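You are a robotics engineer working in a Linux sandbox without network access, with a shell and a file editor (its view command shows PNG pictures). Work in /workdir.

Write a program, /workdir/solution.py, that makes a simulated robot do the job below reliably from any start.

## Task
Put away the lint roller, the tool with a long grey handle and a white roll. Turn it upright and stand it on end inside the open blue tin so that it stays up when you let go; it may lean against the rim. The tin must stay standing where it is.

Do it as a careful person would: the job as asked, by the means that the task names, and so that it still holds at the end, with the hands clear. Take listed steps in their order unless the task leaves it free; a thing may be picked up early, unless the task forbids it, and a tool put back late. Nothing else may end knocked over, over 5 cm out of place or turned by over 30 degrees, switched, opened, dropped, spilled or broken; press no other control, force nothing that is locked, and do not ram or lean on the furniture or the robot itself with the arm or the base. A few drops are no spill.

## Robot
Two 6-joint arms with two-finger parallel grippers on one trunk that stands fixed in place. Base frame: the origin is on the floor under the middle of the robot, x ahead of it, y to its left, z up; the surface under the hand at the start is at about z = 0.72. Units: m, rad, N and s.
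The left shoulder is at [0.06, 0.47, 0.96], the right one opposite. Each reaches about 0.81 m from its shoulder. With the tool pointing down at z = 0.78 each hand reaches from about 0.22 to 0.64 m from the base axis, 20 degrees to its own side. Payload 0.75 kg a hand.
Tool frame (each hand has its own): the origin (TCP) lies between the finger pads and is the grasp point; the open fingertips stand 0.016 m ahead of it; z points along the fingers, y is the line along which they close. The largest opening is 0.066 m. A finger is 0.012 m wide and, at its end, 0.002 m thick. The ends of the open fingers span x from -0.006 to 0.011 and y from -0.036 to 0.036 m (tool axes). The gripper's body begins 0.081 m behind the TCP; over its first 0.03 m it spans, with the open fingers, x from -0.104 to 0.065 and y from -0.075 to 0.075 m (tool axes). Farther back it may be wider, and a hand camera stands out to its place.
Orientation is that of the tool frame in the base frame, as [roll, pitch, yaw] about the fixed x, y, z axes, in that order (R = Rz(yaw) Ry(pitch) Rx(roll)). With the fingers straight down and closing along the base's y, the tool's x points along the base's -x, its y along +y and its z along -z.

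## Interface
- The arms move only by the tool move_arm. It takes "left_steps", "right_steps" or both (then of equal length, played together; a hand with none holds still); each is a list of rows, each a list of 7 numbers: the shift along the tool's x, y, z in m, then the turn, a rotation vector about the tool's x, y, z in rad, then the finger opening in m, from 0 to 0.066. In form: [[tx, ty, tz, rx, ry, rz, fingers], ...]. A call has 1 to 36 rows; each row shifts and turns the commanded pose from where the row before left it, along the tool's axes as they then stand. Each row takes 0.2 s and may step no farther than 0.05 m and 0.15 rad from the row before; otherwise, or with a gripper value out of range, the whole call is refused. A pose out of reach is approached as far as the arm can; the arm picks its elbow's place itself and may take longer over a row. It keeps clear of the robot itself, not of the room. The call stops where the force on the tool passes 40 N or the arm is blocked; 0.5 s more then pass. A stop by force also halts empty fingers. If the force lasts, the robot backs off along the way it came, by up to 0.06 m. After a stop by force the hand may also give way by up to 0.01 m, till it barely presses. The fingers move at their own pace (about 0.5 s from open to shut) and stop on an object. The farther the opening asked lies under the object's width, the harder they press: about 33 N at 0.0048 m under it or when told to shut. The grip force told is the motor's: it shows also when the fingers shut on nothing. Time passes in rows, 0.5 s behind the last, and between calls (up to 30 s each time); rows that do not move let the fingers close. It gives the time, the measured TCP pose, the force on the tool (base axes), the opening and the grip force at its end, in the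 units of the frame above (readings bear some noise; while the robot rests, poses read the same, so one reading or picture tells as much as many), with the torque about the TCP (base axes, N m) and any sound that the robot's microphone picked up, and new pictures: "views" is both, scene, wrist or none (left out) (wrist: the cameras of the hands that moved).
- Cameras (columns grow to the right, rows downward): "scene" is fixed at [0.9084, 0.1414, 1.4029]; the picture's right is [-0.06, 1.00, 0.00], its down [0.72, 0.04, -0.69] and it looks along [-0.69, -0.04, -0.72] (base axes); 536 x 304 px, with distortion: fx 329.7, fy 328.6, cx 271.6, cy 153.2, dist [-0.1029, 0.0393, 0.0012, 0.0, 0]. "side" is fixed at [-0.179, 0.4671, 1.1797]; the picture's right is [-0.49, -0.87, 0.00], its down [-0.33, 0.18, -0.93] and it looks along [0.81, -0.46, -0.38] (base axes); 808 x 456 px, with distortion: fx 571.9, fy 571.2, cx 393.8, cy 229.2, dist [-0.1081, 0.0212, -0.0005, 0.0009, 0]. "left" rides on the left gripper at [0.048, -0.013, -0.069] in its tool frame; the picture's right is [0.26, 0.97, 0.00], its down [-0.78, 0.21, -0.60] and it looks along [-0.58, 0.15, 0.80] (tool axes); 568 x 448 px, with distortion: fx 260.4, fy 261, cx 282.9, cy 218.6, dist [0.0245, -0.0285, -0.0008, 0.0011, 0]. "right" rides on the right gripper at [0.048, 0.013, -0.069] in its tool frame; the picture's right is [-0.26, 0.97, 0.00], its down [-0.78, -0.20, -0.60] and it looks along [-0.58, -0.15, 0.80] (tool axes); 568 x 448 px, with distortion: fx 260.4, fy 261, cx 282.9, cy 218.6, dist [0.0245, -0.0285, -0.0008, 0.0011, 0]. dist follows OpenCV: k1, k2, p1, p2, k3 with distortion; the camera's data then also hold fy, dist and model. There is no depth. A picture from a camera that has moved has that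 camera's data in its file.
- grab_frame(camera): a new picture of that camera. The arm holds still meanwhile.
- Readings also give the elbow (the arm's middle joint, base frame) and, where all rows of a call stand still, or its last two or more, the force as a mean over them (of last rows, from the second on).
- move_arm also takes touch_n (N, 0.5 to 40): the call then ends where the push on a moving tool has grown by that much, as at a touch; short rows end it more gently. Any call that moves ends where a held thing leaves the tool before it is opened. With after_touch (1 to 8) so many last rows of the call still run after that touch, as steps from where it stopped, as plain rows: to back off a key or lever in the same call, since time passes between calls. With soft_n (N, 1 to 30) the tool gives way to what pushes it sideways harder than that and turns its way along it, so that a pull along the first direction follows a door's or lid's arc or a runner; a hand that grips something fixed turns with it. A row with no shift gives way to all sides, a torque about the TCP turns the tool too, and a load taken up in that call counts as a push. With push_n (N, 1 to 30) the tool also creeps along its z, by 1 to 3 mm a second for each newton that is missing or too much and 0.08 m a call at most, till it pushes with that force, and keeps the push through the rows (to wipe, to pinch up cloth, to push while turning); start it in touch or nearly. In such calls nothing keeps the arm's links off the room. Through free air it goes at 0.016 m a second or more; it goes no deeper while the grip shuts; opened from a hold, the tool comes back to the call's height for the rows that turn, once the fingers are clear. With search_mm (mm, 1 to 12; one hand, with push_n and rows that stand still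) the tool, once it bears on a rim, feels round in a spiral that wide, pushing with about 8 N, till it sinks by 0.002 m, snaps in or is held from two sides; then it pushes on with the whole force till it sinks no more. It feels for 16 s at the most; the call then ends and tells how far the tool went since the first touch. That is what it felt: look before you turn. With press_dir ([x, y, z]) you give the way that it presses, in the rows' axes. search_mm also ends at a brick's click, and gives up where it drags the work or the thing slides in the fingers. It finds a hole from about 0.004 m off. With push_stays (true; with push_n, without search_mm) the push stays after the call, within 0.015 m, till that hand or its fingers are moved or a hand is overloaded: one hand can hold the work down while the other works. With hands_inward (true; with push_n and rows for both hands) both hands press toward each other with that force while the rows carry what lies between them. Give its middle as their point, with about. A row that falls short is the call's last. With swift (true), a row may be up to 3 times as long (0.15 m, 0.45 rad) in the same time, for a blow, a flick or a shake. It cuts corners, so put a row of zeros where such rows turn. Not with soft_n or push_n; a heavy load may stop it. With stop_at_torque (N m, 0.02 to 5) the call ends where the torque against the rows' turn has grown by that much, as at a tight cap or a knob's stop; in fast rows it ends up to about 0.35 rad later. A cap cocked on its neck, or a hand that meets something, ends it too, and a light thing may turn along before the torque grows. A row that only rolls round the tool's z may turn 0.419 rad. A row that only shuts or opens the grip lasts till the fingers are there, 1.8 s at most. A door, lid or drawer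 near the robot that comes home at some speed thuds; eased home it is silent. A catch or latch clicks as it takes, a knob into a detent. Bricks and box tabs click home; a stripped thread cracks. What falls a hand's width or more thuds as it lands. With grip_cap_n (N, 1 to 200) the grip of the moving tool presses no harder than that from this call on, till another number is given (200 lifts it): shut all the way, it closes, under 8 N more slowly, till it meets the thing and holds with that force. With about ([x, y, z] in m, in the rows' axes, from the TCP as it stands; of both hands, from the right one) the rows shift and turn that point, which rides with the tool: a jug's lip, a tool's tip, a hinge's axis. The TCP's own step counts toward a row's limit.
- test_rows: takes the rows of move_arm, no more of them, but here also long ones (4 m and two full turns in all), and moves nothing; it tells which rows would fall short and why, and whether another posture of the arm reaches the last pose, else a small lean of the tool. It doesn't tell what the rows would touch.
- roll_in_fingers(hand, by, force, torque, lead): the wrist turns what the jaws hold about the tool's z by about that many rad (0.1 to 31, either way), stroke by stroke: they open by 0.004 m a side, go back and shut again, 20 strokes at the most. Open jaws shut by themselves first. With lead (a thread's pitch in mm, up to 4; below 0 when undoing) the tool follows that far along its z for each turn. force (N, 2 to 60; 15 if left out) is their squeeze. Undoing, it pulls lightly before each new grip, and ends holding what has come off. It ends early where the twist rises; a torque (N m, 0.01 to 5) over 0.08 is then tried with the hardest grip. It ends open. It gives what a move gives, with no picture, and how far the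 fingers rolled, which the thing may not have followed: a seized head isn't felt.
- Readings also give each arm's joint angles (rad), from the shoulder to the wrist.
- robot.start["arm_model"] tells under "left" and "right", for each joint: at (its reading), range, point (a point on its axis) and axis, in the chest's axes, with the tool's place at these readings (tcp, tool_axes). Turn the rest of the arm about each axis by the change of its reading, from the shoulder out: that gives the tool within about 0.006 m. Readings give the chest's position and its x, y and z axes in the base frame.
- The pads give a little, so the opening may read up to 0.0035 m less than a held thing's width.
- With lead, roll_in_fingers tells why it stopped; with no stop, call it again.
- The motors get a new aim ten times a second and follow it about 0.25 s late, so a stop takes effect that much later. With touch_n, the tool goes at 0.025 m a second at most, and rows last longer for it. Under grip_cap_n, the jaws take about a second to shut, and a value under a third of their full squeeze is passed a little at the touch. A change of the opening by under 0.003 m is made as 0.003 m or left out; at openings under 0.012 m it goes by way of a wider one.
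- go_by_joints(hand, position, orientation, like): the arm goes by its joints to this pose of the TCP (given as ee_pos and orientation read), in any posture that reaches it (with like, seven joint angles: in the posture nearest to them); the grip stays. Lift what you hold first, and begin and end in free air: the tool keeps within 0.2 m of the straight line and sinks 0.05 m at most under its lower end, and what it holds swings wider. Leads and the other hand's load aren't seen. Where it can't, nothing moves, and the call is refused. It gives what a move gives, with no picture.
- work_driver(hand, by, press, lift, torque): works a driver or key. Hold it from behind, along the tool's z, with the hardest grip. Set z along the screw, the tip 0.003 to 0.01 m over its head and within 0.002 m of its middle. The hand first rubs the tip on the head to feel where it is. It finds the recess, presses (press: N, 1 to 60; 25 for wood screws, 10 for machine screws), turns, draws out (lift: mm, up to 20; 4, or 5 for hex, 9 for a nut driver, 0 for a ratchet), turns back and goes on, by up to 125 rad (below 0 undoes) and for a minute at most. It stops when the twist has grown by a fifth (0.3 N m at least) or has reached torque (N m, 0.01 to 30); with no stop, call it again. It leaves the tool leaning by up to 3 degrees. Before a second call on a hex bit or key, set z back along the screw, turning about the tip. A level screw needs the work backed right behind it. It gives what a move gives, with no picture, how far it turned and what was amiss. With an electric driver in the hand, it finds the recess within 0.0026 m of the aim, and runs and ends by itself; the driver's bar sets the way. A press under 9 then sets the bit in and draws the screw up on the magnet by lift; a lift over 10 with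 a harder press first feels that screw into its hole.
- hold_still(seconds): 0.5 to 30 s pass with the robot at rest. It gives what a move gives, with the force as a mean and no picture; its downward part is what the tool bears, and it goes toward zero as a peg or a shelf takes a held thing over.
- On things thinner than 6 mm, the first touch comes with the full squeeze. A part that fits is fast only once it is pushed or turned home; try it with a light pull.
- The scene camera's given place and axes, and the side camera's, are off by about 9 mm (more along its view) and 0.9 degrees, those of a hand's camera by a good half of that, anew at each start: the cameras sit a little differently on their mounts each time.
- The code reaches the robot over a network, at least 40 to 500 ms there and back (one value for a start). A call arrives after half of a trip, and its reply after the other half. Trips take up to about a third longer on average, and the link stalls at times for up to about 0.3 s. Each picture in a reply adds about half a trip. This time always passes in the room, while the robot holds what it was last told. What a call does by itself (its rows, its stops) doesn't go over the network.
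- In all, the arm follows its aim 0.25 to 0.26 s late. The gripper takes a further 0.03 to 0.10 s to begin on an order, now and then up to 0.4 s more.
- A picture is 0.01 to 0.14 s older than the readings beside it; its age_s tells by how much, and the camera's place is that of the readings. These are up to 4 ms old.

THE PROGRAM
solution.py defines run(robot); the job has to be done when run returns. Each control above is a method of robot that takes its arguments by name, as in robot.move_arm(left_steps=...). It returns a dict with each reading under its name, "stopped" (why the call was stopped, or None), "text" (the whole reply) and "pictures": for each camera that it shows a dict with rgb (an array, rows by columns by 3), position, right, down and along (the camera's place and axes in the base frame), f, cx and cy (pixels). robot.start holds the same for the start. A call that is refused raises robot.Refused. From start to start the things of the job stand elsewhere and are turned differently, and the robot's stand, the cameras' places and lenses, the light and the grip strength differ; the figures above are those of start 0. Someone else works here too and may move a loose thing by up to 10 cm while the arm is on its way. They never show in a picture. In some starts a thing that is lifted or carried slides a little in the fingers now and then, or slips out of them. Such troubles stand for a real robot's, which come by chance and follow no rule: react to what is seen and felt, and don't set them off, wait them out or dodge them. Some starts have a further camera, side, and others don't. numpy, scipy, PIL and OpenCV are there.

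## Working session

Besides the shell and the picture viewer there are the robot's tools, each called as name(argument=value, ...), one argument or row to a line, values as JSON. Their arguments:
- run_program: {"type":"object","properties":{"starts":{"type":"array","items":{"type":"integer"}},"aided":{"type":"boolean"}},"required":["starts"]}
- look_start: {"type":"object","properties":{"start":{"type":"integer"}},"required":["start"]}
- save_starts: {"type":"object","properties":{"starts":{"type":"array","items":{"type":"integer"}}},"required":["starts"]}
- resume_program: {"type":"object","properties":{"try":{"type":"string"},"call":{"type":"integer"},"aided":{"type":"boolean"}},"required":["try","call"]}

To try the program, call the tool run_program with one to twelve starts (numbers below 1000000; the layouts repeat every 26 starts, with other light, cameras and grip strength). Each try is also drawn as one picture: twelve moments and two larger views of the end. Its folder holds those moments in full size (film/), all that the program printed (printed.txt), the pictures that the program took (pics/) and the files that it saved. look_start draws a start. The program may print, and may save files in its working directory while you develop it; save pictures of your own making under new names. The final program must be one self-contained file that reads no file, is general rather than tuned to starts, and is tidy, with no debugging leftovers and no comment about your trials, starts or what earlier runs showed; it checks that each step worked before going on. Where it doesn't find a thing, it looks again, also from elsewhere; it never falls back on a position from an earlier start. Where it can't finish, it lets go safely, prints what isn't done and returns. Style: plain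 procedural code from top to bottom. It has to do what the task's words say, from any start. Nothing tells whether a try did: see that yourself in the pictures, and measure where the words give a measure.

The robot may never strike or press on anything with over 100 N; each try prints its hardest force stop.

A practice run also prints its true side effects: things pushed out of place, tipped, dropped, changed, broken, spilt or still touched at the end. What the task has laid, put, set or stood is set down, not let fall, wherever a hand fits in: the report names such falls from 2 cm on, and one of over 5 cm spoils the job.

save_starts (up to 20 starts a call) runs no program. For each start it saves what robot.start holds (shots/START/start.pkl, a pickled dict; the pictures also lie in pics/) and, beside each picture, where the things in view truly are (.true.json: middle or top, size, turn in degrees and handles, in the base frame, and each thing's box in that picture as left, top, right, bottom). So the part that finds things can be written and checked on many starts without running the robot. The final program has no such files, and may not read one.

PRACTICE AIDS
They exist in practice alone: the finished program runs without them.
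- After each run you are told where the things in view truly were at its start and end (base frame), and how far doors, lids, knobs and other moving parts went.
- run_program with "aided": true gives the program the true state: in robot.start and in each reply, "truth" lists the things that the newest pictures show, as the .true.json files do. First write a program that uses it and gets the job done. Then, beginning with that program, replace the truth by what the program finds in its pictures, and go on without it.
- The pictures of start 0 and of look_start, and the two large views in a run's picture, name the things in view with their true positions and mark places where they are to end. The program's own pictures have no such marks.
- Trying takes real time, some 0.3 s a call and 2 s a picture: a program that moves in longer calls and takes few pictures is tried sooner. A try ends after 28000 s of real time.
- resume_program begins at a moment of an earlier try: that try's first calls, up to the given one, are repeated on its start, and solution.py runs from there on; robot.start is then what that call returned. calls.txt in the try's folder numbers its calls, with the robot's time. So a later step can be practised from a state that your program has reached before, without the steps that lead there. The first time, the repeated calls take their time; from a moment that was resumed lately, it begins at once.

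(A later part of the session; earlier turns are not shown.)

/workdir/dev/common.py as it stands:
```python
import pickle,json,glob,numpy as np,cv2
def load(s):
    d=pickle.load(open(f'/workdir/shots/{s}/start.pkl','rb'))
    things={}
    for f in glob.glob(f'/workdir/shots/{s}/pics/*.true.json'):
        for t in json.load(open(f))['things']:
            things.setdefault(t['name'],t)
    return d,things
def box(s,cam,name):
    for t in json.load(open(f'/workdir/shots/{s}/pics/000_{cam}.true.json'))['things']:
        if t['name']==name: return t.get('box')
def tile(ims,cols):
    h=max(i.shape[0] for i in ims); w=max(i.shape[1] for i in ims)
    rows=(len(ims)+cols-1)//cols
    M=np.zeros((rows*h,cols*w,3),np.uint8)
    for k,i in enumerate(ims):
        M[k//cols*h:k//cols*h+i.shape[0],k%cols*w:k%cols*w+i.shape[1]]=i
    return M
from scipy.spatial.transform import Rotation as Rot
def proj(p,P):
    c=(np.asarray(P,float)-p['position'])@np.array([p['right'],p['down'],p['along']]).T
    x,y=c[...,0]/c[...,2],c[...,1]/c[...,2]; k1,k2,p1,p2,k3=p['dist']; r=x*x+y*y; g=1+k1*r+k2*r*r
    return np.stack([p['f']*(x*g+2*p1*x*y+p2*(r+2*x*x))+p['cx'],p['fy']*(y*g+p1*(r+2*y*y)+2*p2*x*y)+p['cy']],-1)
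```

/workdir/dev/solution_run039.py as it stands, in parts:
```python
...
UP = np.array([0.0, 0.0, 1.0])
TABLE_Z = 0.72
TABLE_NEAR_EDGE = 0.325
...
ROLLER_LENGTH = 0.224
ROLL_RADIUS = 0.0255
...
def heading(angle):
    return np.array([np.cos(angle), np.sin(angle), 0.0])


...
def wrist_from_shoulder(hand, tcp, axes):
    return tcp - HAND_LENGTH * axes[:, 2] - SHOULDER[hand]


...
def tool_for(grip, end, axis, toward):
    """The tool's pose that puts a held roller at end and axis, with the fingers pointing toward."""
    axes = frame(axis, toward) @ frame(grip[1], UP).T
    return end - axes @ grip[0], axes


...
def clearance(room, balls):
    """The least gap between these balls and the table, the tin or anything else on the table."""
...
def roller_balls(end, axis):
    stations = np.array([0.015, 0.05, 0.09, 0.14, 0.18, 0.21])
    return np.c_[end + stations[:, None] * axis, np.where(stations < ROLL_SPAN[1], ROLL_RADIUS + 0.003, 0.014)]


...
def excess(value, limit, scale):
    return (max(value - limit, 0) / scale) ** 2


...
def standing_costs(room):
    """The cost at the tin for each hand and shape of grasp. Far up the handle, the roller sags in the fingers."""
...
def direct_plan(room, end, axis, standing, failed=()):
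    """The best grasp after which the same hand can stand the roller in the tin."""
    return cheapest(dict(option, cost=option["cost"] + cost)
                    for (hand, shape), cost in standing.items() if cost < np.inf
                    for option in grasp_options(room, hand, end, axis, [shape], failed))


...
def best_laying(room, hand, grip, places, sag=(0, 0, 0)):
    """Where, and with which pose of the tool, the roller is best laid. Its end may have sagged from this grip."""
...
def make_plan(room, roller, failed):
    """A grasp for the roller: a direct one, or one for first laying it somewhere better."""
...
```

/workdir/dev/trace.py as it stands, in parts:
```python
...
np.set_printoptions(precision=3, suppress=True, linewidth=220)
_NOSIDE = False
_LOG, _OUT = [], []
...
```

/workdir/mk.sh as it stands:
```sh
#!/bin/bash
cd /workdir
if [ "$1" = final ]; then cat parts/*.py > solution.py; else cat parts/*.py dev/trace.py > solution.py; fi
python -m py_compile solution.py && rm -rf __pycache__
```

```bash
cd /workdir/dev && head -20 lib.py && cat > t_lay2.py <<'EOF'
from lib import *
import pickle, time
R=pickle.load(open('rooms.pkl','rb'))
def places_for(room, ys, yaws, rows=(0.02,0.06,0.1)):
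    standing = {key: cost for key, cost in standing_costs(room).items() if key[1][0] < 0.15}
    rows = min(room["near_side"], 0.52) + np.array(rows)
    places = []
    for x, y, yaw in itertools.product(rows, ys, np.radians(yaws)):
        axis = heading(yaw)
        end = np.array([x, y, TABLE_Z + ROLL_RADIUS]) - 0.06 * axis
        if clearance(room, roller_balls(end + 0.03 * UP, axis)) > 0.035:
            overhang = excess(room["near_side"], end[0] + ROLLER_LENGTH * axis[0], 0.05)
            rolling = abs(axis[1]) * (1 + excess(TABLE_NEAR_EDGE + 0.2, x, 0.03))
            places.append((direct_plan(room, end, axis, standing)["cost"] + overhang + rolling, end, axis))
    return [place for place in places if place[0] < np.inf]
for s,(room,rol) in enumerate(R):
    p=make_plan(room,rol,[]); h=p['hand']
    if p['direct']: continue
    print('%2d %s cost %.1f st %.3f sl %.0f fl %d side %.0f'%(s,h[0],p['cost'],p['shape'][0],np.degrees(p['shape'][1]),p['shape'][2],np.degrees(p['sideways'])))
    for name,ys,yaws in [('now',np.arange(-.2,.31,.05),[130,180,230]),('fine y',np.arange(-.2,.31,.0125),[130,180,230]),('yaws',np.arange(-.2,.31,.05),[115,135,180,225,245]),('all',np.arange(-.1,.31,.025),[110,120,130,180,210,220,230,240,250,260])]:
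        t=time.time(); P=places_for(room,ys,yaws); l=best_laying(room,h,p['grip'],P); ax=l['pose'][1]@p['grip'][1]
        d=direct_plan(room,l['end'],ax,standing_costs(room))
        s1=np.linalg.norm(wrist_from_shoulder(h,*l['pose'])); s2=np.linalg.norm(wrist_from_shoulder(d['hand'],*tool_for(d['grip'],l['end'],ax,d['toward'])))
        print('    %-7s near %.3f lay cost %.1f roll at %s yaw %.0f stretch %.3f then %s %.1f %s side %.0f stretch %.3f  %.1fs'%(name,room['near_side'],l['cost'],(l['end']+.06*ax)[:2],np.degrees(np.arctan2(ax[1],ax[0]))%360,s1,d['hand'],d['cost'],np.array(d['shape'])*[1,57.3,1],np.degrees(d['sideways']),s2,time.time()-t))
EOF
python t_lay2.py
```

```text
import glob,sys
sys.path.insert(0,'/workdir/dev')
from common import *
src=''.join(open(f).read() for f in sorted(glob.glob('/workdir/parts/*.py')))
exec(compile(src,'parts','exec'))
np.set_printoptions(precision=3,suppress=True,linewidth=200)
def toolof(d,h): return np.array(d[h+'_ee_pos']),Rot.from_euler('xyz',d[h+'_orientation']).as_matrix()
def draw(view,things,k=1,crop=None):
    im=view['picture']['rgb'][:,:,::-1].copy(); im=cv2.resize(im,None,fx=k,fy=k,interpolation=cv2.INTER_CUBIC); allp=[]
    for t in things:
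        if t is None: continue
        P,N,_=round_outline(t,view['place']) if 'wall' in t else finger_outline(view['place'])
        px,ins=project(view,P); allp.append(px[ins])
        for u in px[ins]: cv2.circle(im,tuple(int(round(a)) for a in ((u+.5)*k-.5)),1,(0,255,0) if t['colour']!='blue' else (0,255,255),-1)
    return im
10 l cost 11.1 st 0.131 sl -20 fl -1 side 0
    now     near 0.466 lay cost 5.8 roll at [0.526 0.1  ] yaw 230 stretch 0.558 then right 2.6 [ 0.131 26.002  1.   ] side 0 stretch 0.574  2.2s
    fine y  near 0.466 lay cost 5.6 roll at [0.526 0.088] yaw 230 stretch 0.566 then right 2.0 [ 0.131 26.002  1.   ] side 0 stretch 0.564  7.2s
    yaws    near 0.466 lay cost 5.4 roll at [0.526 0.1  ] yaw 245 stretch 0.559 then right 2.8 [ 0.131 26.002  1.   ] side 10 stretch 0.570  3.1s
    all     near 0.466 lay cost 5.3 roll at [0.526 0.225] yaw 240 stretch 0.528 then left 4.2 [ 0.131 16.001  1.   ] side 0 stretch 0.538  10.3s
12 l cost 15.2 st 0.131 sl -20 fl -1 side 0
    now     near 0.553 lay cost 11.9 roll at [0.54 0.1 ] yaw 230 stretch 0.569 then right 3.4 [ 0.141 26.002  1.   ] side 0 stretch 0.573  1.1s
    fine y  near 0.553 lay cost 11.6 roll at [0.54  0.088] yaw 230 stretch 0.577 then right 2.5 [ 0.131 26.002  1.   ] side 0 stretch 0.573  2.7s
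    yaws    near 0.553 lay cost 9.6 roll at [0.54 0.1 ] yaw 245 stretch 0.570 then right 3.8 [ 0.141 26.002  1.   ] side 10 stretch 0.569  1.4s
    all     near 0.553 lay cost 9.3 roll at [0.54 0.1 ] yaw 250 stretch 0.570 then right 4.2 [ 0.131 26.002  1.   ] side 20 stretch 0.569  4.2s
```

```bash
cd /workdir && ./mk.sh && sed -i 's/^_NOSIDE = False/_NOSIDE = True/' solution.py && grep -n "^_NOSIDE" solution.py; for d in runs/038_* runs/039_*; do ls $d/pics | grep -c side; done | sort -n | head -2
```

```text
1202:_NOSIDE = True
24
24
```

run_program(
  starts=[208,209,212,215,218,220,221,225,229,231,232,233],
  aided=true,
)

```text
start 208: the program ran to its end; ended at 106 s after 59 calls; force stops 0; side effects: none; picture: runs/041_start208/film.png
truly, at the start (base frame, m): lint roller middle [0.454, 0.186, 0.746], turned -178.0 degrees; radio tuning knob middle [0.466, 0.442, 0.776], turned to 0.0 degrees (shut 0.0, open 270.0); radio volume knob middle [0.461, 0.489, 0.776], turned to 0.0 degrees (shut 0.0, open 270.0); pegs tin middle [0.563, 0.044, 0.775], turned 173.0 degrees; radio middle [0.507, 0.546, 0.816], turned -84.0 degrees
truly, at the end (base frame, m): lint roller middle [0.563, 0.04, 0.832], turned 147.0 degrees
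truly, parts that move: radio tuning knob turns from 0 (shut) to 270 (open) degrees: 0 at the start, 0 to 0 on the way, 0 at the end; radio volume knob turns from 0 (shut) to 270 (open) degrees: 0 at the start, 0 to 0 on the way, 0 at the end; hand vacuum power button slides from 0 (shut) to 2 (open) mm: -0 at the start, -0 to -0 on the way, -0 at the end
The lint roller stands in the tin.

start 209: the program ran to its end; ended at 329 s after 193 calls; force stops 0; side effects: none; picture: runs/041_start209/film.png
truly, at the start (base frame, m): lint roller middle [0.435, 0.211, 0.746], turned -34.0 degrees; tin pegs top [0.573, -0.023, 0.724], turned -115.0 degrees; radio tuning knob middle [0.46, 0.444, 0.776], turned to 0.0 degrees (shut 0.0, open 270.0); radio volume knob middle [0.455, 0.491, 0.776], turned to 0.0 degrees (shut 0.0, open 270.0); pegs tin middle [0.573, -0.023, 0.775], turned -115.0 degrees; radio middle [0.501, 0.548, 0.816], turned -84.0 degrees; hand vacuum power button middle [0.648, -0.372, 0.872], slid to -0.0 (shut 0.0, open 0.002); hand vacuum middle [0.64, -0.292, 0.796], turned -84.0 degrees
truly, at the end (base frame, m): lint roller middle [0.576, -0.026, 0.832], turned -81.0 degrees; tin pegs top [0.573, -0.023, 0.724], turned -115.0 degrees; radio tuning knob middle [0.46, 0.444, 0.776], turned to 0.0 degrees (shut 0.0, open 270.0); radio volume knob middle [0.455, 0.491, 0.776], turned to 0.0 degrees (shut 0.0, open 270.0)
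truly, parts that move: radio tuning knob turns from 0 (shut) to 270 (open) degrees: 0 at the start, 0 to 0 on the way, 0 at the end; radio volume knob turns from 0 (shut) to 270 (open) degrees: 0 at the start, 0 to 0 on the way, 0 at the end; hand vacuum power button slides from 0 (shut) to 2 (open) mm: -0 at the start, -0 to -0 on the way, -0 at the end
The roller is not where it was; looking for it again.
The lint roller stands in the tin.

start 212: the program ran to its end; ended at 99 s after 59 calls; force stops 0; side effects: none; picture: runs/041_start212/film.png
truly, at the start (base frame, m): lint roller middle [0.524, 0.254, 0.746], turned 98.0 degrees; tin pegs top [0.4, -0.005, 0.724], turned 87.0 degrees; radio tuning knob middle [0.458, 0.488, 0.776], turned to 0.0 degrees (shut 0.0, open 270.0); pegs tin middle [0.4, -0.005, 0.775], turned 87.0 degrees; radio volume knob middle [0.456, 0.535, 0.776], turned to 0.0 degrees (shut 0.0, open 270.0); radio middle [0.504, 0.59, 0.816], turned -87.0 degrees; hand vacuum power button middle [0.613, -0.335, 0.872], slid to -0.0 (shut 0.0, open 0.002); hand vacuum middle [0.609, -0.254, 0.796], turned -87.0 degrees
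truly, at the end (base frame, m): lint roller middle [0.403, -0.006, 0.832], turned 115.0 degrees; tin pegs top [0.4, -0.005, 0.724], turned 87.0 degrees
truly, parts that move: radio tuning knob turns from 0 (shut) to 270 (open) degrees: 0 at the start, 0 to 0 on the way, 0 at the end; radio volume knob turns from 0 (shut) to 270 (open) degrees: 0 at the start, 0 to 0 on the way, 0 at the end; hand vacuum power button slides from 0 (shut) to 2 (open) mm: -0 at the start, -0 to -0 on the way, -0 at the end
The lint roller stands in the tin.

start 215: the program ran to its end; ended at 98 s after 61 calls; force stops 0; side effects: none; picture: runs/041_start215/film.png
truly, at the start (base frame, m): lint roller middle [0.539, 0.179, 0.746], turned 118.0 degrees; tin pegs top [0.459, -0.075, 0.724], turned -106.0 degrees; pegs tin middle [0.459, -0.075, 0.775], turned -106.0 degrees; radio tuning knob middle [0.498, 0.446, 0.776], turned to 0.0 degrees (shut 0.0, open 270.0); radio volume knob middle [0.493, 0.493, 0.776], turned to 0.0 degrees (shut 0.0, open 270.0); hand vacuum power button middle [0.71, -0.366, 0.872], slid to -0.0 (shut 0.0, open 0.002); radio middle [0.538, 0.55, 0.816], turned -84.0 degrees; hand vacuum middle [0.701, -0.286, 0.796], turned -84.0 degrees
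truly, at the end (base frame, m): lint roller middle [0.467, -0.069, 0.832], turned 111.0 degrees; tin pegs top [0.462, -0.071, 0.724], turned -106.0 degrees
truly, parts that move: radio tuning knob turns from 0 (shut) to 270 (open) degrees: 0 at the start, 0 to 0 on the way, 0 at the end; radio volume knob turns from 0 (shut) to 270 (open) degrees: 0 at the start, 0 to 0 on the way, 0 at the end; hand vacuum power button slides from 0 (shut) to 2 (open) mm: -0 at the start, -0 to -0 on the way, -0 at the end
The lint roller stands in the tin.

start 218: the program ran to its end; ended at 222 s after 116 calls; force stops 0; side effects: none; picture: runs/041_start218/film.png
truly, at the start (base frame, m): lint roller middle [0.497, 0.074, 0.746], turned 111.0 degrees; tin pegs top [0.465, -0.186, 0.724], turned -89.0 degrees; pegs tin middle [0.465, -0.186, 0.775], turned -89.0 degrees; radio tuning knob middle [0.509, 0.391, 0.776], turned to 0.0 degrees (shut 0.0, open 270.0); radio volume knob middle [0.508, 0.438, 0.776], turned to 0.0 degrees (shut 0.0, open 270.0); hand vacuum power button middle [0.626, -0.439, 0.872], slid to -0.0 (shut 0.0, open 0.002); hand vacuum middle [0.626, -0.359, 0.796], turned -90.0 degrees; radio middle [0.56, 0.49, 0.816], turned -90.0 degrees
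truly, at the end (base frame, m): lint roller middle [0.466, -0.188, 0.832], turned 136.0 degrees; tin pegs top [0.465, -0.186, 0.724], turned -89.0 degrees
truly, parts that move: radio tuning knob turns from 0 (shut) to 270 (open) degrees: 0 at the start, 0 to 0 on the way, 0 at the end; radio volume knob turns from 0 (shut) to 270 (open) degrees: 0 at the start, 0 to 0 on the way, 0 at the end; hand vacuum power button slides from 0 (shut) to 2 (open) mm: -0 at the start, -0 to -0 on the way, -0 at the end
The roller is not where it was; looking for it again.
The lint roller stands in the tin.

start 220: the program ran to its end; ended at 181 s after 103 calls; force stops 0; side effects: none; picture: runs/041_start220/film.png
truly, at the start (base frame, m): lint roller middle [0.581, 0.238, 0.746], turned -147.0 degrees; tin pegs top [0.613, -0.086, 0.724], turned -80.0 degrees; pegs tin middle [0.613, -0.086, 0.775], turned -80.0 degrees; hand vacuum power button middle [0.576, -0.445, 0.872], slid to -0.0 (shut 0.0, open 0.002); hand vacuum middle [0.583, -0.365, 0.796], turned -95.0 degrees; radio tuning knob middle [0.678, 0.38, 0.776], turned to 0.0 degrees (shut 0.0, open 270.0); radio volume knob middle [0.682, 0.426, 0.776], turned to 0.0 degrees (shut 0.0, open 270.0)
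truly, at the end (base frame, m): lint roller middle [0.616, -0.081, 0.832], turned -141.0 degrees; tin pegs top [0.613, -0.086, 0.724], turned -80.0 degrees; hand vacuum power button middle [0.576, -0.445, 0.872], slid to -0.0 (shut 0.0, open 0.002)
truly, parts that move: hand vacuum power button slides from 0 (shut) to 2 (open) mm: -0 at the start, -0 to -0 on the way, -0 at the end; radio tuning knob turns from 0 (shut) to 270 (open) degrees: 0 at the start, 0 to 0 on the way, 0 at the end; radio volume knob turns from 0 (shut) to 270 (open) degrees: 0 at the start, 0 to 0 on the way, 0 at the end
The lint roller stands in the tin.

start 221: the program ran to its end; ended at 117 s after 60 calls; force stops 0; side effects: none; picture: runs/041_start221/film.png
truly, at the start (base frame, m): lint roller middle [0.503, 0.148, 0.746], turned 15.0 degrees; tin pegs top [0.54, -0.041, 0.724], turned -168.0 degrees; radio tuning knob middle [0.456, 0.429, 0.776], turned to 0.0 degrees (shut 0.0, open 270.0); radio volume knob middle [0.46, 0.475, 0.776], turned to 0.0 degrees (shut 0.0, open 270.0); pegs tin middle [0.54, -0.041, 0.775], turned -168.0 degrees; radio middle [0.516, 0.523, 0.816], turned -95.0 degrees; hand vacuum power button middle [0.601, -0.416, 0.872], slid to -0.0 (shut 0.0, open 0.002); hand vacuum middle [0.608, -0.336, 0.796], turned -95.0 degrees
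truly, at the end (base frame, m): lint roller middle [0.541, -0.043, 0.832], turned 126.0 degrees
truly, parts that move: radio tuning knob turns from 0 (shut) to 270 (open) degrees: 0 at the start, 0 to 0 on the way, 0 at the end; radio volume knob turns from 0 (shut) to 270 (open) degrees: 0 at the start, 0 to 0 on the way, 0 at the end; hand vacuum power button slides from 0 (shut) to 2 (open) mm: -0 at the start, -0 to -0 on the way, -0 at the end
The lint roller stands in the tin.

start 225: the program ran to its end; ended at 208 s after 120 calls; force stops 0; side effects: none; picture: runs/041_start225/film.png
truly, at the start (base frame, m): lint roller middle [0.582, 0.365, 0.746], turned -169.0 degrees; tin pegs top [0.429, -0.018, 0.724], turned -74.0 degrees; pegs tin middle [0.429, -0.018, 0.775], turned -74.0 degrees; radio tuning knob middle [0.511, 0.478, 0.776], turned to 0.0 degrees (shut 0.0, open 270.0); radio volume knob middle [0.51, 0.525, 0.776], turned to 0.0 degrees (shut 0.0, open 270.0); radio middle [0.56, 0.578, 0.816], turned -89.0 degrees; hand vacuum power button middle [0.624, -0.35, 0.872], slid to -0.0 (shut 0.0, open 0.002); hand vacuum middle [0.623, -0.27, 0.796], turned -89.0 degrees
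truly, at the end (base frame, m): lint roller middle [0.433, -0.016, 0.832], turned 119.0 degrees; tin pegs top [0.429, -0.018, 0.724], turned -74.0 degrees
truly, parts that move: radio tuning knob turns from 0 (shut) to 270 (open) degrees: 0 at the start, 0 to 0 on the way, 0 at the end; radio volume knob turns from 0 (shut) to 270 (open) degrees: 0 at the start, 0 to 0 on the way, 0 at the end; hand vacuum power button slides from 0 (shut) to 2 (open) mm: -0 at the start, -0 to -0 on the way, -0 at the end
The roller is not where it was; looking for it again.
The lint roller stands in the tin.

start 229: the program ran to its end; ended at 123 s after 62 calls; force stops 0; side effects: none; picture: runs/041_start229/film.png
truly, at the start (base frame, m): lint roller middle [0.561, 0.201, 0.746], turned -22.0 degrees; tin pegs top [0.487, -0.165, 0.724], turned -27.0 degrees; pegs tin middle [0.487, -0.165, 0.775], turned -27.0 degrees; radio tuning knob middle [0.595, 0.357, 0.776], turned to 0.0 degrees (shut 0.0, open 270.0); hand vacuum power button middle [0.623, -0.417, 0.872], slid to -0.0 (shut 0.0, open 0.002)
truly, at the end (base frame, m): lint roller middle [0.49, -0.168, 0.832], turned 118.0 degrees; tin pegs top [0.487, -0.165, 0.724], turned -27.0 degrees
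truly, parts that move: radio tuning knob turns from 0 (shut) to 270 (open) degrees: 0 at the start, 0 to 0 on the way, 0 at the end; hand vacuum power button slides from 0 (shut) to 2 (open) mm: -0 at the start, -0 to -0 on the way, -0 at the end; radio volume knob turns from 0 (shut) to 270 (open) degrees: 0 at the start, 0 to 0 on the way, 0 at the end
The lint roller stands in the tin.

start 231: the program ran to its end; ended at 123 s after 73 calls; force stops 0; side effects: none; picture: runs/041_start231/film.png
truly, at the start (base frame, m): lint roller middle [0.419, 0.063, 0.746], turned -99.0 degrees; tin pegs top [0.553, 0.011, 0.724], turned -28.0 degrees; pegs tin middle [0.553, 0.011, 0.775], turned -28.0 degrees; radio tuning knob middle [0.454, 0.39, 0.776], turned to 0.0 degrees (shut 0.0, open 270.0)
truly, at the end (base frame, m): lint roller middle [0.557, 0.009, 0.832], turned 154.0 degrees; tin pegs top [0.553, 0.011, 0.724], turned -28.0 degrees; radio tuning knob middle [0.454, 0.39, 0.776], turned to 0.0 degrees (shut 0.0, open 270.0); radio volume knob middle [0.456, 0.437, 0.776], turned to 0.0 degrees (shut 0.0, open 270.0)
truly, parts that move: radio tuning knob turns from 0 (shut) to 270 (open) degrees: 0 at the start, 0 to 0 on the way, 0 at the end; radio volume knob turns from 0 (shut) to 270 (open) degrees: 0 at the start, 0 to 0 on the way, 0 at the end; hand vacuum power button slides from 0 (shut) to 2 (open) mm: -0 at the start, -0 to -0 on the way, -0 at the end
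The roller is not where it was; looking for it again.
The lint roller stands in the tin.

start 232: the program ran to its end; ended at 139 s after 76 calls; force stops 0; side effects: none; picture: runs/041_start232/film.png
truly, at the start (base frame, m): lint roller middle [0.529, 0.142, 0.746], turned -43.0 degrees; pegs tin middle [0.45, -0.067, 0.775], turned 66.0 degrees; radio tuning knob middle [0.589, 0.356, 0.776], turned to 0.0 degrees (shut 0.0, open 270.0); radio volume knob middle [0.59, 0.403, 0.776], turned to 0.0 degrees (shut 0.0, open 270.0); radio middle [0.641, 0.455, 0.816], turned -90.0 degrees
truly, at the end (base frame, m): lint roller middle [0.45, -0.067, 0.832], turned -160.0 degrees; tin pegs top [0.45, -0.067, 0.724], turned 66.0 degrees
truly, parts that move: radio tuning knob turns from 0 (shut) to 270 (open) degrees: 0 at the start, 0 to 0 on the way, 0 at the end; radio volume knob turns from 0 (shut) to 270 (open) degrees: 0 at the start, 0 to 0 on the way, 0 at the end; hand vacuum power button slides from 0 (shut) to 2 (open) mm: -0 at the start, -0 to -0 on the way, -0 at the end
The roller is not where it was; looking for it again.
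The lint roller stands in the tin.

start 233: the program ran to its end; ended at 139 s after 76 calls; force stops 0; side effects: none; picture: runs/041_start233/film.png
truly, at the start (base frame, m): lint roller middle [0.454, 0.245, 0.746], turned -117.0 degrees; tin pegs top [0.458, -0.1, 0.724], turned -86.0 degrees; radio tuning knob middle [0.409, 0.408, 0.776], turned to 0.0 degrees (shut 0.0, open 270.0); radio volume knob middle [0.404, 0.454, 0.776], turned to 0.0 degrees (shut 0.0, open 270.0); radio middle [0.449, 0.512, 0.816], turned -84.0 degrees; pegs tin middle [0.458, -0.1, 0.775], turned -86.0 degrees
truly, at the end (base frame, m): lint roller middle [0.461, -0.103, 0.832], turned 84.0 degrees; tin pegs top [0.458, -0.1, 0.724], turned -86.0 degrees; radio tuning knob middle [0.409, 0.408, 0.776], turned to 0.0 degrees (shut 0.0, open 270.0); radio volume knob middle [0.404, 0.454, 0.776], turned to 0.0 degrees (shut 0.0, open 270.0); radio middle [0.449, 0.512, 0.816], turned -84.0 degrees
truly, parts that move: radio tuning knob turns from 0 (shut) to 270 (open) degrees: 0 at the start, 0 to 0 on the way, 0 at the end; radio volume knob turns from 0 (shut) to 270 (open) degrees: 0 at the start, 0 to 0 on the way, 0 at the end; hand vacuum power button slides from 0 (shut) to 2 (open) mm: -0 at the start, -0 to -0 on the way, -0 at the end
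The roller is not where it was; looking for it again.
The lint roller stands in the tin.
```

```bash
cd /workdir && ./mk.sh final && cmp solution.py dev/solution_run039.py && echo same; python dev/brief.py runs/041_start215 runs/041_start209 | cut -c1-170; tail -22 runs/041_start215/trace.txt | cut -c1-420
```

```text
same
== runs/041_start215
   #6 survey (array([123,  97, 131]), 'err', array([4., 7., 0.])) TRUE c [0.539, 0.179, 0.746] yaw 118.0 tilt 0 mounts ['left']
   plan 0.3s cost 6.2 left shape [0.131 8.001 1. ] side 20 twist 0.22 direct True failed 0
   #11 lying [ 80 126] [-1.8  2.1 -7.7 -3.7 -0.9  5.2]
   #16 lying [ 77 116] [-1.4  3.1 -6.7 -2.7 -1.4  4.9]
   #20 lying [ 69 107] [-0.9  3.4 -5.3 -2.5 -1.5  4.8]
   #23 shut 0.0212 32.0
   #27 held slant 7 st 0.143 gap 0.0212 e-f [ 26 354  83] seen [ 73 108] relerr [-3.  6. -1.] tilt 1
   #35 held slant 5 st 0.126 gap 0.0212 e-f [ 25  39 179] seen [ 72 113] relerr [-3. -5. -3.] tilt 89
   #39 held slant 6 st 0.124 gap 0.0212 e-f [  2   8 133] seen [ 89 108] relerr [-1. -3. -3.] tilt 94
   #43 held slant 7 st 0.117 gap 0.0212 e-f [-12  -6  85] seen [94 98] relerr [-5. -6.  0.] tilt 93
   #47 held slant 5 st 0.126 gap 0.0212 e-f [ 7  9 28] seen [67 66] relerr [-2. -3. -2.] tilt 91
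   #51 held slant 6 st 0.123 gap 0.0212 e-f [2 0 4] seen [56 55] relerr [-2. -2. -2.] tilt 93
   #61 survey (array([66, 71, 65]), 'err', array([ 1.,  5., -2.])) TRUE c [0.467, -0.069, 0.832] yaw 111.0 tilt 90 mounts ['left']
   max F (29.0, 0.579)
== runs/041_start209
   #6 survey (array([117, 108, 117]), 'err', array([-4., -3.,  0.])) TRUE c [0.435, 0.211, 0.746] yaw -34.0 tilt 0 
   plan 0.4s cost 2.5 left shape [0.131 8.001 1. ] side 0 twist 3.13 direct True failed 0
   #12 lying [ 79 109] [-2.8  2.4 -2.8  0.6  1.4 -1.2]
   #20 survey (array([103,   0, 117]), 'err', array([-2., -3.,  0.])) TRUE c [0.415, 0.267, 0.746] yaw -36.0 tilt 0 
   plan 0.4s cost 3.2 left shape [0.131 8.001 1. ] side 10 twist -2.66 direct True failed 0
   #26 lying [ 73 119] [-3.9  2.1 -3.4  0.6  0.8 -2.4]
   #31 lying [ 71 119] [-3.4  1.5 -3.   0.3  0.3 -2.5]
   #35 lying [ 66 116] [-2.9  1.3 -2.3  0.3  0.3 -2.9]
   #38 shut 0.0209 26.0
   !! STOP stopped in row 11 (left hand): the held thing left the tool; the commanded pose is now the measured one
   #48 survey (array([ 94,  89, 119]), 'err', array([-2., -3.,  0.])) TRUE c [0.395, 0.242, 0.746] yaw -40.0 tilt 90 
   plan 0.4s cost 3.1 left shape [0.131 8.001 1. ] side 10 twist -2.66 direct True failed 0
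   #54 lying [ 73 117] [-3.   1.7 -3.7  0.8  1.  -2.6]
   #59 lying [ 70 117] [-2.8  1.4 -3.   0.4  0.4 -2.7]
   #63 lying [ 63 117] [-2.7  1.3 -2.5  0.1  0.1 -2.9]
   #66 shut 0.0181 25.9
   #70 held slant 10 st 0.128 gap 0.0181 e-f [-87 190  92] seen [ 43 104] relerr [ 6. -2.  2.] tilt 90
   #75 held NONE [ 0. 67.] TRUE c [0.539, 0.125, 1.012] yaw -36.0 tilt 131
   #80 held slant 75 st 0.143 gap 0.0154 e-f [  98 -103  234] seen [ 90 119] relerr [ 6. -1.  1.] tilt 127
   #89 survey (array([127,   0, 120]), 'err', array([-14.,  -1.,   0.])) TRUE c [0.692, 0.169, 0.746] yaw -97.0 tilt 126 
   plan 3.0s cost 43.9 left shape [ 0.131 20.001 -1. ] side -30 twist 1.73 direct False failed 0
   #95 lying [ 90 122] [-4.7  1.1 -6.5  0.7  0.9 -3.2]
   #99 lying [ 89 126] [-4.5  0.8 -6.5  1.2  0.9 -2.9]
   #104 lying [ 93 119] [-4.4  1.4 -6.1  1.2  1.6 -3. ]
   #108 lying [ 93 103] [-4.1  0.7 -5.6  1.3  1.1 -2.6]
   #111 shut 0.0218 26.3
   #116 held NONE [  6. 107.] TRUE c [0.693, 0.172, 0.804] yaw -97.0 tilt 125
   #123 held slant 20 st 0.134 gap 0.0216 e-f [ 91 319  85] seen [ 15 112] relerr [5. 0. 0.] tilt 163
   #127 held slant 21 st 0.132 gap 0.0216 e-f [ 93 318  47] seen [ 50 111] relerr [ 3.  3. -2.] tilt 163
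   #139 survey (array([133,  53, 128]), 'err', array([-7.,  4., -1.])) TRUE c [0.599, 0.209, 0.746] yaw 50.0 tilt 162 
   plan 0.4s cost 1.6 left shape [ 0.131 26.002 1. ] side 10 twist 1.33 direct True failed 0
   #144 lying [ 94 124] [-3.7  3.6 -2.9  1.6  0.8 -0.5]
   #149 lying [ 73 113] [-3.9  2.5 -4.1  1.5 -0.5  0.2]
   #153 lying [61 95] [-3.8  1.6 -3.   0.8 -0.6  0.1]
   #156 shut 0.0227 25.6
   #160 held NONE [ 11. 104.] TRUE c [0.6, 0.208, 0.8] yaw 52.0 tilt 161
   #167 held slant 25 st 0.143 gap 0.0221 e-f [ -5   1 158] seen [ 67 118] relerr [ 2.  3. -6.] tilt 91
   #171 held slant 25 st 0.142 gap 0.0221 e-f [ -1  -2 136] seen [ 70 119] relerr [ 3.  1. -4.] tilt 90
   #175 held slant 25 st 0.141 gap 0.0221 e-f [-4 -2 82] seen [ 77 117] relerr [ 0.  1. -4.] tilt 90
   #179 held slant 25 st 0.144 gap 0.0215 e-f [ 4  5 28] seen [66 84] relerr [ 1.  1. -5.] tilt 91
   #183 held slant 25 st 0.143 gap 0.0215 e-f [ 2 -3  5] seen [62 75] relerr [ 0.  0. -4.] tilt 90
   #193 survey (array([ 0, 17, 65]), 'err', array([-10.,   9.,  -2.])) TRUE c [0.576, -0.026, 0.832] yaw -81.0 tilt 90 
   max F (39.0, 0.578)
#28 40.6 travel l to [0.579 0.13  0.91 ] dp [ 1. -1.  5.] way [ 0.029 -0.173 -0.003 -0.079 -0.099 -0.048] lead [  3. -48.  -6.  -1.  -7.  -3.] F 8 st 0.581 gap 0.0212 j5 -0.335
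#29 43.0 travel l to [0.564 0.132 0.824] dp [ 1.  1. -2.] way [-0.     0.015  0.273  0.003 -0.279  0.001] lead [ 1. -1. 10.  2. -8.  2.] F 8 st 0.552 gap 0.0212 j5 -0.339
#30 48.8 travel l to [0.499 0.196 1.009] dp [-1.  2.  1.] way [ 0.122 -0.707  1.149 -0.339 -1.628 -0.202] lead [  3. -31.   2.   1.   1.  -0.] F 16 st 0.325 gap 0.0212 j5 0.005
#31 53.8 travel l to [ 0.459 -0.066  1.028] dp [-1. -0. -4.] way [-0.374  0.37  -0.691  0.005  0.327  0.004] lead [  0.   2. -14.   5.   3.  -5.] F 20 st 0.478 gap 0.0212 j5 0.003
#32 57.2 travel r to [ 0.286 -0.249  1.   ] dp [-2. -1.  2.] way [ 0.289  0.211  0.566 -0.005 -1.032  0.01 ] lead [-1. 22.  1.  5. -1. -1.] F 8 st 0.250 gap 0.066 j5 -0.01
#35 0.0 held 0.5s grip (array([0.128, 0.019, 0.008]), array([-0.992,  0.086, -0.094])) end-foot [ 25.  39. 179.] c [ 0.48  -0.045  1.007] ax [-0.003 -0.049  0.999] seen [ 72. 113.] tin (array([ 0.455, -0.079,  0.72 ]), array([77., 75.])) all [array([ 39., 113.]), array([ 72., 113.]), array([ 72., 113.])] TRUE c [0.487, -0.036, 1.01] yaw 164.0 tilt 89 tin [0.459, -0.075, 0.775]
#36 62.0 travel l to [ 0.426 -0.089  0.981] dp [-2. -0. -4.] way [-0.058  0.103  0.049  0.002 -0.241 -0.031] lead [ 0.  1.  4.  5. -5. -2.] F 5 st 0.468 gap 0.0212 j5 0.002
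#39 0.0 held 0.6s grip (array([0.127, 0.033, 0.006]), array([-0.992,  0.079, -0.098])) end-foot [  2.   8. 133.] c [ 0.457 -0.062  0.961] ax [-0.033  0.04   0.999] seen [ 89. 108.] tin (array([ 0.458, -0.074,  0.72 ]), array([73., 75.])) all [array([ 89., 108.]), array([ 90., 108.]), array([ 89., 107.])] TRUE c [0.459, -0.06, 0.964] yaw -82.0 tilt 94 tin [0.459, -0.075, 0.775]
#40 66.4 travel l to [ 0.419 -0.094  0.927] dp [-2. -1. -2.] way [-0.008  0.108 -0.005  0.002 -0.106 -0.004] lead [ -1.   4. -12.  -2. -12.  -5.] F 15 st 0.469 gap 0.0212 j5 -0.007
#43 0.0 held 0.5s grip (array([0.123, 0.023, 0.008]), array([-0.978,  0.168, -0.122])) end-foot [-12.  -6.  85.] c [ 0.451 -0.067  0.912] ax [0.032 0.103 0.994] seen [94. 98.] tin (array([ 0.459, -0.072,  0.72 ]), array([68., 73.])) all [array([94., 98.]), array([92., 97.]), array([92., 97.])] TRUE c [0.456, -0.064, 0.912] yaw -75.0 tilt 93 tin [0.459, -0.075, 0.775]
#44 70.9 travel l to [ 0.422 -0.095  0.872] dp [ 2.  1. -1.] way [ 0.004  0.126 -0.043 -0.008 -0.066  0.089] lead [ 2.  1. -8.  5. -6. -1.] F 16 st 0.478 gap 0.0212 j5 0.01
#47 0.0 held 0.5s grip (array([0.13 , 0.033, 0.005]), array([-0.99 ,  0.11 , -0.091])) end-foot [ 7.  9. 28.] c [ 0.461 -0.063  0.856] ax [-0.063 -0.009  0.998] seen [67. 66.] tin (array([ 0.461, -0.071,  0.72 ]), array([67., 71.])) all [array([67., 66.]), array([69., 66.]), array([69., 66.])] TRUE c [0.464, -0.061, 0.858] yaw 12.0 tilt 91 tin [0.462, -0.072, 0.775]
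#48 74.4 travel l to [ 0.42  -0.096  0.849] dp [-1. -0. -3.] way [-0.004  0.069 -0.026  0.01  -0.07  -0.063] lead [ -3.   1.  -8.  -0. -11.  -5.] F 18 st 0.483 gap 0.0212 j5 -0.005
#51 0.0 held 0.6s grip (array([0.128, 0.037, 0.004]), array([-0.99 ,  0.105, -0.099])) end-foot [2. 0. 4.] c [ 0.458 -0.065  0.832] ax [-0.042  0.04   0.998] seen [56. 55.] tin (array([ 0.461, -0.069,  0.72 ]), array([64., 66.])) all [array([56., 55.]), array([37., 40.]), array([37., 40.])] TRUE c [0.461, -0.065, 0.834] yaw -31.0 tilt 93 tin [0.462, -0.071, 0.775]
#52 78.2 fingers left 0.066 0.066 0.0
#53 79.6 travel l to [ 0.421 -0.098  0.857] dp [-1. -1. -2.] way [ 0.003 -0.015  0.     0.005  0.009 -0.002] lead [  4. -39.  -3.   5.   0.  -5.] F 9 st 0.484 gap 0.066 j5 -0.002
#53 79.6 fingers left 0.066 0.066 0.1
#54 83.6 travel l to [ 0.372 -0.023  0.858] dp [ 2. -0.  4.] way [ 0.001 -0.17   0.429  0.002 -0.258 -0.001] lead [  2. -36.  12.   2.  -4.  -5.] F 17 st 0.396 gap 0.066 j5 -0.007
#55 88.3 travel l to [0.444 0.073 1.052] dp [-0.  2.  4.] way [ 0.202 -0.651 -0.071 -0.007  1.147 -0.043] lead [ -0. -25. -17.   3.  12.  -5.] F 10 st 0.411 gap 0.066 j5 0.063
#56 92.9 travel l to [0.253 0.365 1.16 ] dp [-6.  7.  2.] way [ 0.299 -0.823  0.06   0.063  1.413 -0.129] lead [-3.  3. -3.  5. 15. -5.] F 10 st 0.393 gap 0.066 j5 0.012
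#57 95.9 travel r to [ 0.253 -0.365  1.16 ] dp [-7. -3.  8.] way [-0.282 -0.155 -0.582  0.01   1.045 -0.005] lead [  3.   3. -12.  -3.   6.   5.] F 9 st 0.397 gap 0.066 j5 0.014
#61 0.0 survey 0.8s tin (array([ 0.463, -0.067,  0.72 ]), array([74., 72., 79.])) c [ 0.468 -0.064  0.83 ] ax [ 0.002 -0.     1.   ] seen [66. 71. 65.] TRUE c [0.467, -0.069, 0.832] yaw 111.0 tilt 90 tin [0.462, -0.071, 0.775] mounts ['left']
```

```bash
cd /workdir && cat dev/t_grasps.py; python dev/t_grasps.py 2>&1 | wc -l; python dev/t_grasps.py 2>&1 | tail -5 | cut -c1-200
```

```text
import glob,re,numpy as np,sys
def nums(s): return np.array([float(x) for x in re.findall(r'-?\d+\.?\d*(?:e-?\d+)?',s)])
rows=[]
for f in sorted(glob.glob('runs/0*/trace.txt')):
    plan=None; cur=None; tilt=None
    for l in open(f):
        l=l.replace('np.float64','').replace('array','')
        m=re.search(r'^plan .* (left|right) shape (\[.*?\]) side (\S+)',l)
        if m: plan=(m[1][0],nums(m[2]),float(m[3])); cur=None
        t=re.search(r'tilt (\S+)',l)
        if ' lying ' in l and t: tilt=t[1]
        m=re.search(r'fingers \w+ 0 (\S+) (\S+)',l)
        if m and plan:
            cur=dict(run=f[5:-10],plan=plan,gap=float(m[1]),F=float(m[2]),tilt=tilt,ev=[]); rows.append(cur)
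        if cur is None: continue
        g=re.search(r' held .* grip (\(.*?) end-foot (\[.*?\])',l)
        if g and len(cur['ev'])<4:
            G=nums(g[1]); st=-G[:3]@G[3:]; p=G[:3]+st*G[3:]
            cur['ev'].append('%.0f/%.0f(%.0f,%.0f)h%.0f'%(np.degrees(-np.arcsin(G[5])),1000*st,1000*p[0],1000*p[2],nums(g[2])[2])+('t'+t[1] if t else ''))
        if 'left the tool' in l: cur['ev'].append('LOST'+re.search(r'row \d+',l)[0][3:])
rows.sort(key=lambda r:(r['plan'][1][2],r['plan'][1][0],round(r['plan'][1][1]),r['F']))
for r in rows: print(r['run'].ljust(14),r['plan'][0],'%3.0f %3.0f %2d s%3d'%(1000*r['plan'][1][0],*r['plan'][1][1:],r['plan'][2]),'gap %.1f F %.0f t%s'%(1000*r['gap'],r['F'],r['tilt']),*r['ev'])
194
035_start88    r 180  26  1 s 20 gap 29.5 F 26 t0 LOST 14
035_start36    r 180  26  1 s 20 gap 29.1 F 33 t0 49/180(1,-1)h19t27 56/178(0,-0)h55t34 54/189(0,-1)h156t86 54/190(1,-1)h134t90
029_start36    r 180  26  1 s 20 gap 27.9 F 34 t0 51/176(-1,1)h17t27 65/209(-1,1)h26t41 68/187(-3,1)h195t93 71/186(3,-2)h142t93
034_start3     l 195  50  1 s 40 gap 24.5 F 28 t0 LOST 9
034_start19    l 195  50  1 s 20 gap 29.3 F 33 t0 LOST 6
```

```bash
cd /workdir && python dev/t_grasps.py | awk '{for(i=1;i<=NF;i++) if($i=="gap") g=$(i+1); if (g<20.0) print}' | cut -c1-200; echo; python dev/t_grasps.py | grep LOST | cut -c1-170
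```

```text
033_start3     l 132   0 -1 s  0 gap 19.6 F 28 t90 1/120(-0,-9)h58t95 1/119(-0,-6)h89t38 1/122(-0,-5)h51t37
033_start8     l 132  20 -1 s  0 gap 19.5 F 33 t90 19/127(1,4)h64t91 18/132(-1,-3)h106t14 18/133(-1,-5)h61t14
011_start34    l 140   0 -1 s  0 gap 17.7 F 25 t72 -0/138(0,-3)h89t72 -0/136(0,-3)h93t72 1/135(0,-2)h49t72
041_start209   l 131   8  1 s 10 gap 18.1 F 26 t90 10/128(-0,2)h92t90 75/143(-4,1)h234t127
037_start88    r 131   8  1 s 20 gap 19.0 F 26 t36 8/121(-1,5)h82t37 6/141(0,6)h149t91 6/141(0,4)h136t92 6/139(0,3)h89t92
041_start232   l 131  16  1 s  0 gap 16.8 F 33 t72 13/132(-2,-2)h85t74 15/138(3,4)h159t92 15/139(5,3)h132t90 15/140(4,2)h85t90
037_start17    l 131  26  1 s  0 gap 17.9 F 27 t90 32/127(-1,1)h78t90 40/125(-3,4)h174t94 40/122(-1,1)h165t89 40/122(-0,-0)h138t90
031_start22    l 132 -20  1 s-40 gap 17.8 F 34 t54 -23/123(1,3)h85t55 -21/140(3,7)h79t94 -21/143(2,6)h48t94
015_start1015  l 132  16  1 s  0 gap 19.0 F 10 t36 34/138(3,-4)h50t46 30/139(-3,6)h165t89 30/139(-3,5)h131t91 29/140(-3,6)h82t93
033_start3     l 132  16  1 s  0 gap 19.3 F 28 t36 38/131(-0,-0)h33t50 39/131(-2,2)h90t50 38/131(-1,1)h163t90 38/131(-1,1)h135t91
033_start21    l 132  16  1 s  0 gap 17.8 F 29 t72 35/131(4,-6)h42t79 35/133(5,-7)h90t79 36/130(5,-6)h54t79
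033_start21    l 132  16  1 s 10 gap 15.8 F 29 t72 12/135(1,-6)h88t72 14/135(0,1)h158t91 14/134(0,0)h133t90 14/134(0,1)h77t90
034_start3     l 132  26  1 s 20 gap 19.4 F 28 t18 29/134(2,-4)h79t19 30/132(1,-2)h167t92 29/133(1,-2)h160t90 30/132(1,-2)h135t91
031_start22    l 132  26  1 s  0 gap 18.8 F 33 t90 25/137(2,-4)h83t90 25/131(0,-1)h162t91 24/131(-0,1)h129t90 24/131(-0,1)h75t89
013_start36    r 140   8  1 s 10 gap 17.0 F 33 t54 7/131(-0,2)h81t63 6/147(-0,5)h155t90 6/147(0,4)h140t90 7/147(0,3)h89t90
013_start1035  l 140  16  1 s  0 gap 17.5 F 33 t54 13/140(1,-4)h92t54 15/139(2,-7)h164t92 15/138(2,-7)h136t92 16/139(2,-7)h83t92
011_start24    l 140  26  1 s  0 gap 17.9 F 24 t54 27/139(-0,-1)h77t54 25/145(5,-8)h155t87 24/145(5,-4)h135t87 24/145(6,-5)h83t91
011_start34    l 140  26  1 s  0 gap 16.4 F 25 t72 23/135(2,-5)h88t79 24/137(1,-2)h162t90 24/137(2,-4)h135t90 24/136(1,-3)h84t90
010_start13    l 140  26  1 s 30 gap 17.9 F 29 t126 26/141(-2,4)h88t125 27/137(-1,3)h166t88 27/136(-1,2)h134t90 27/138(-1,3)h81t91
013_start1027  l 140  26  1 s  0 gap 18.8 F 33 t36 25/134(1,-2)h82t37 27/133(2,-5)h163t92 27/133(3,-6)h135t90 27/134(2,-4)h83t90
009_start25    l 140  26  1 s  0 gap 17.6 F 33 t54 23/143(-0,-1)h84t55 26/139(3,-5)h166t91 26/138(3,-4)h129t89 25/138(2,-3)h74t90
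011_start26    l 140  26  1 s  0 gap 18.6 F 33 t36 28/131(2,-2)h83t37 27/137(1,-1)h157t90 27/137(1,-1)h130t89 28/138(1,-1)h75t89
032_start21    l 141  16  1 s  0 gap 18.5 F 29 t54 16/140(-0,1)h85t54 16/137(-1,5)h152t91 15/140(-0,2)h96t90 16/135(0,0)h47t90
019_start2012  r 141  26  1 s  0 gap 15.2 F 29 t72 28/141(2,-3)h83t91 23/144(1,-3)h168t93 23/146(2,-4)h137t89 22/146(1,-2)h87t89

011_start36    l 140 -20 -1 s 10 gap 22.3 F 33 t36 -4/144(-1,15)h29t62 LOST 6
037_start17    l 131   0  1 s 10 gap 21.9 F 27 t0 LOST 11
041_start209   l 131   8  1 s 10 gap 20.9 F 26 t0 LOST 11
037_start17    l 131  26  1 s  0 gap 20.5 F 27 t36 LOST 12
037_start12    r 131  26  1 s 10 gap 22.5 F 32 t18 LOST 12
029_start17    l 132   0  1 s 10 gap 22.2 F 27 t0 LOST 11
035_start88    r 132  26  1 s  0 gap 20.5 F 26 t36 47/138(-10,9)h25t68 LOST 11
033_start19    l 132  26  1 s  0 gap 23.0 F 33 t0 34/129(1,-2)h71t9 LOST 8
034_start19    r 132  26  1 s-20 gap 20.3 F 33 t0 LOST 14
009_start12    l 140 -20  1 s-10 gap 24.0 F 32 t0 LOST 11
013_start1031  l 140  26  1 s  0 gap 21.7 F 21 t0 56/135(-8,6)h22t26 LOST 11
011_start31    l 140  26  1 s-10 gap 22.0 F 26 t18 LOST 10
011_start36    r 140  26  1 s 30 gap 22.0 F 33 t0 LOST 11
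010_start14    l 140  26  1 s  0 gap 23.7 F 33 t0 20/141(-1,1)h108t1 LOST 10
037_start12    r 141  26  1 s  0 gap 23.0 F 32 t0 LOST 11
037_start12    r 155  26  1 s  0 gap 25.3 F 32 t18 25/162(1,-4)h75t17 LOST 14
035_start88    r 180  26  1 s 20 gap 29.5 F 26 t0 LOST 14
034_start3     l 195  50  1 s 40 gap 24.5 F 28 t0 LOST 9
034_start19    l 195  50  1 s 20 gap 29.3 F 33 t0 LOST 6
```

```bash
cd /workdir && ./mk.sh final && cmp solution.py dev/solution_run039.py && echo final && tail -3 solution.py
```

```text
final
            let_go_safely(state, room, plan, grip)
        set_fingers(state, hand, state["opening"][hand] or plan["opening"])
        withdraw(state, room, hand)
```

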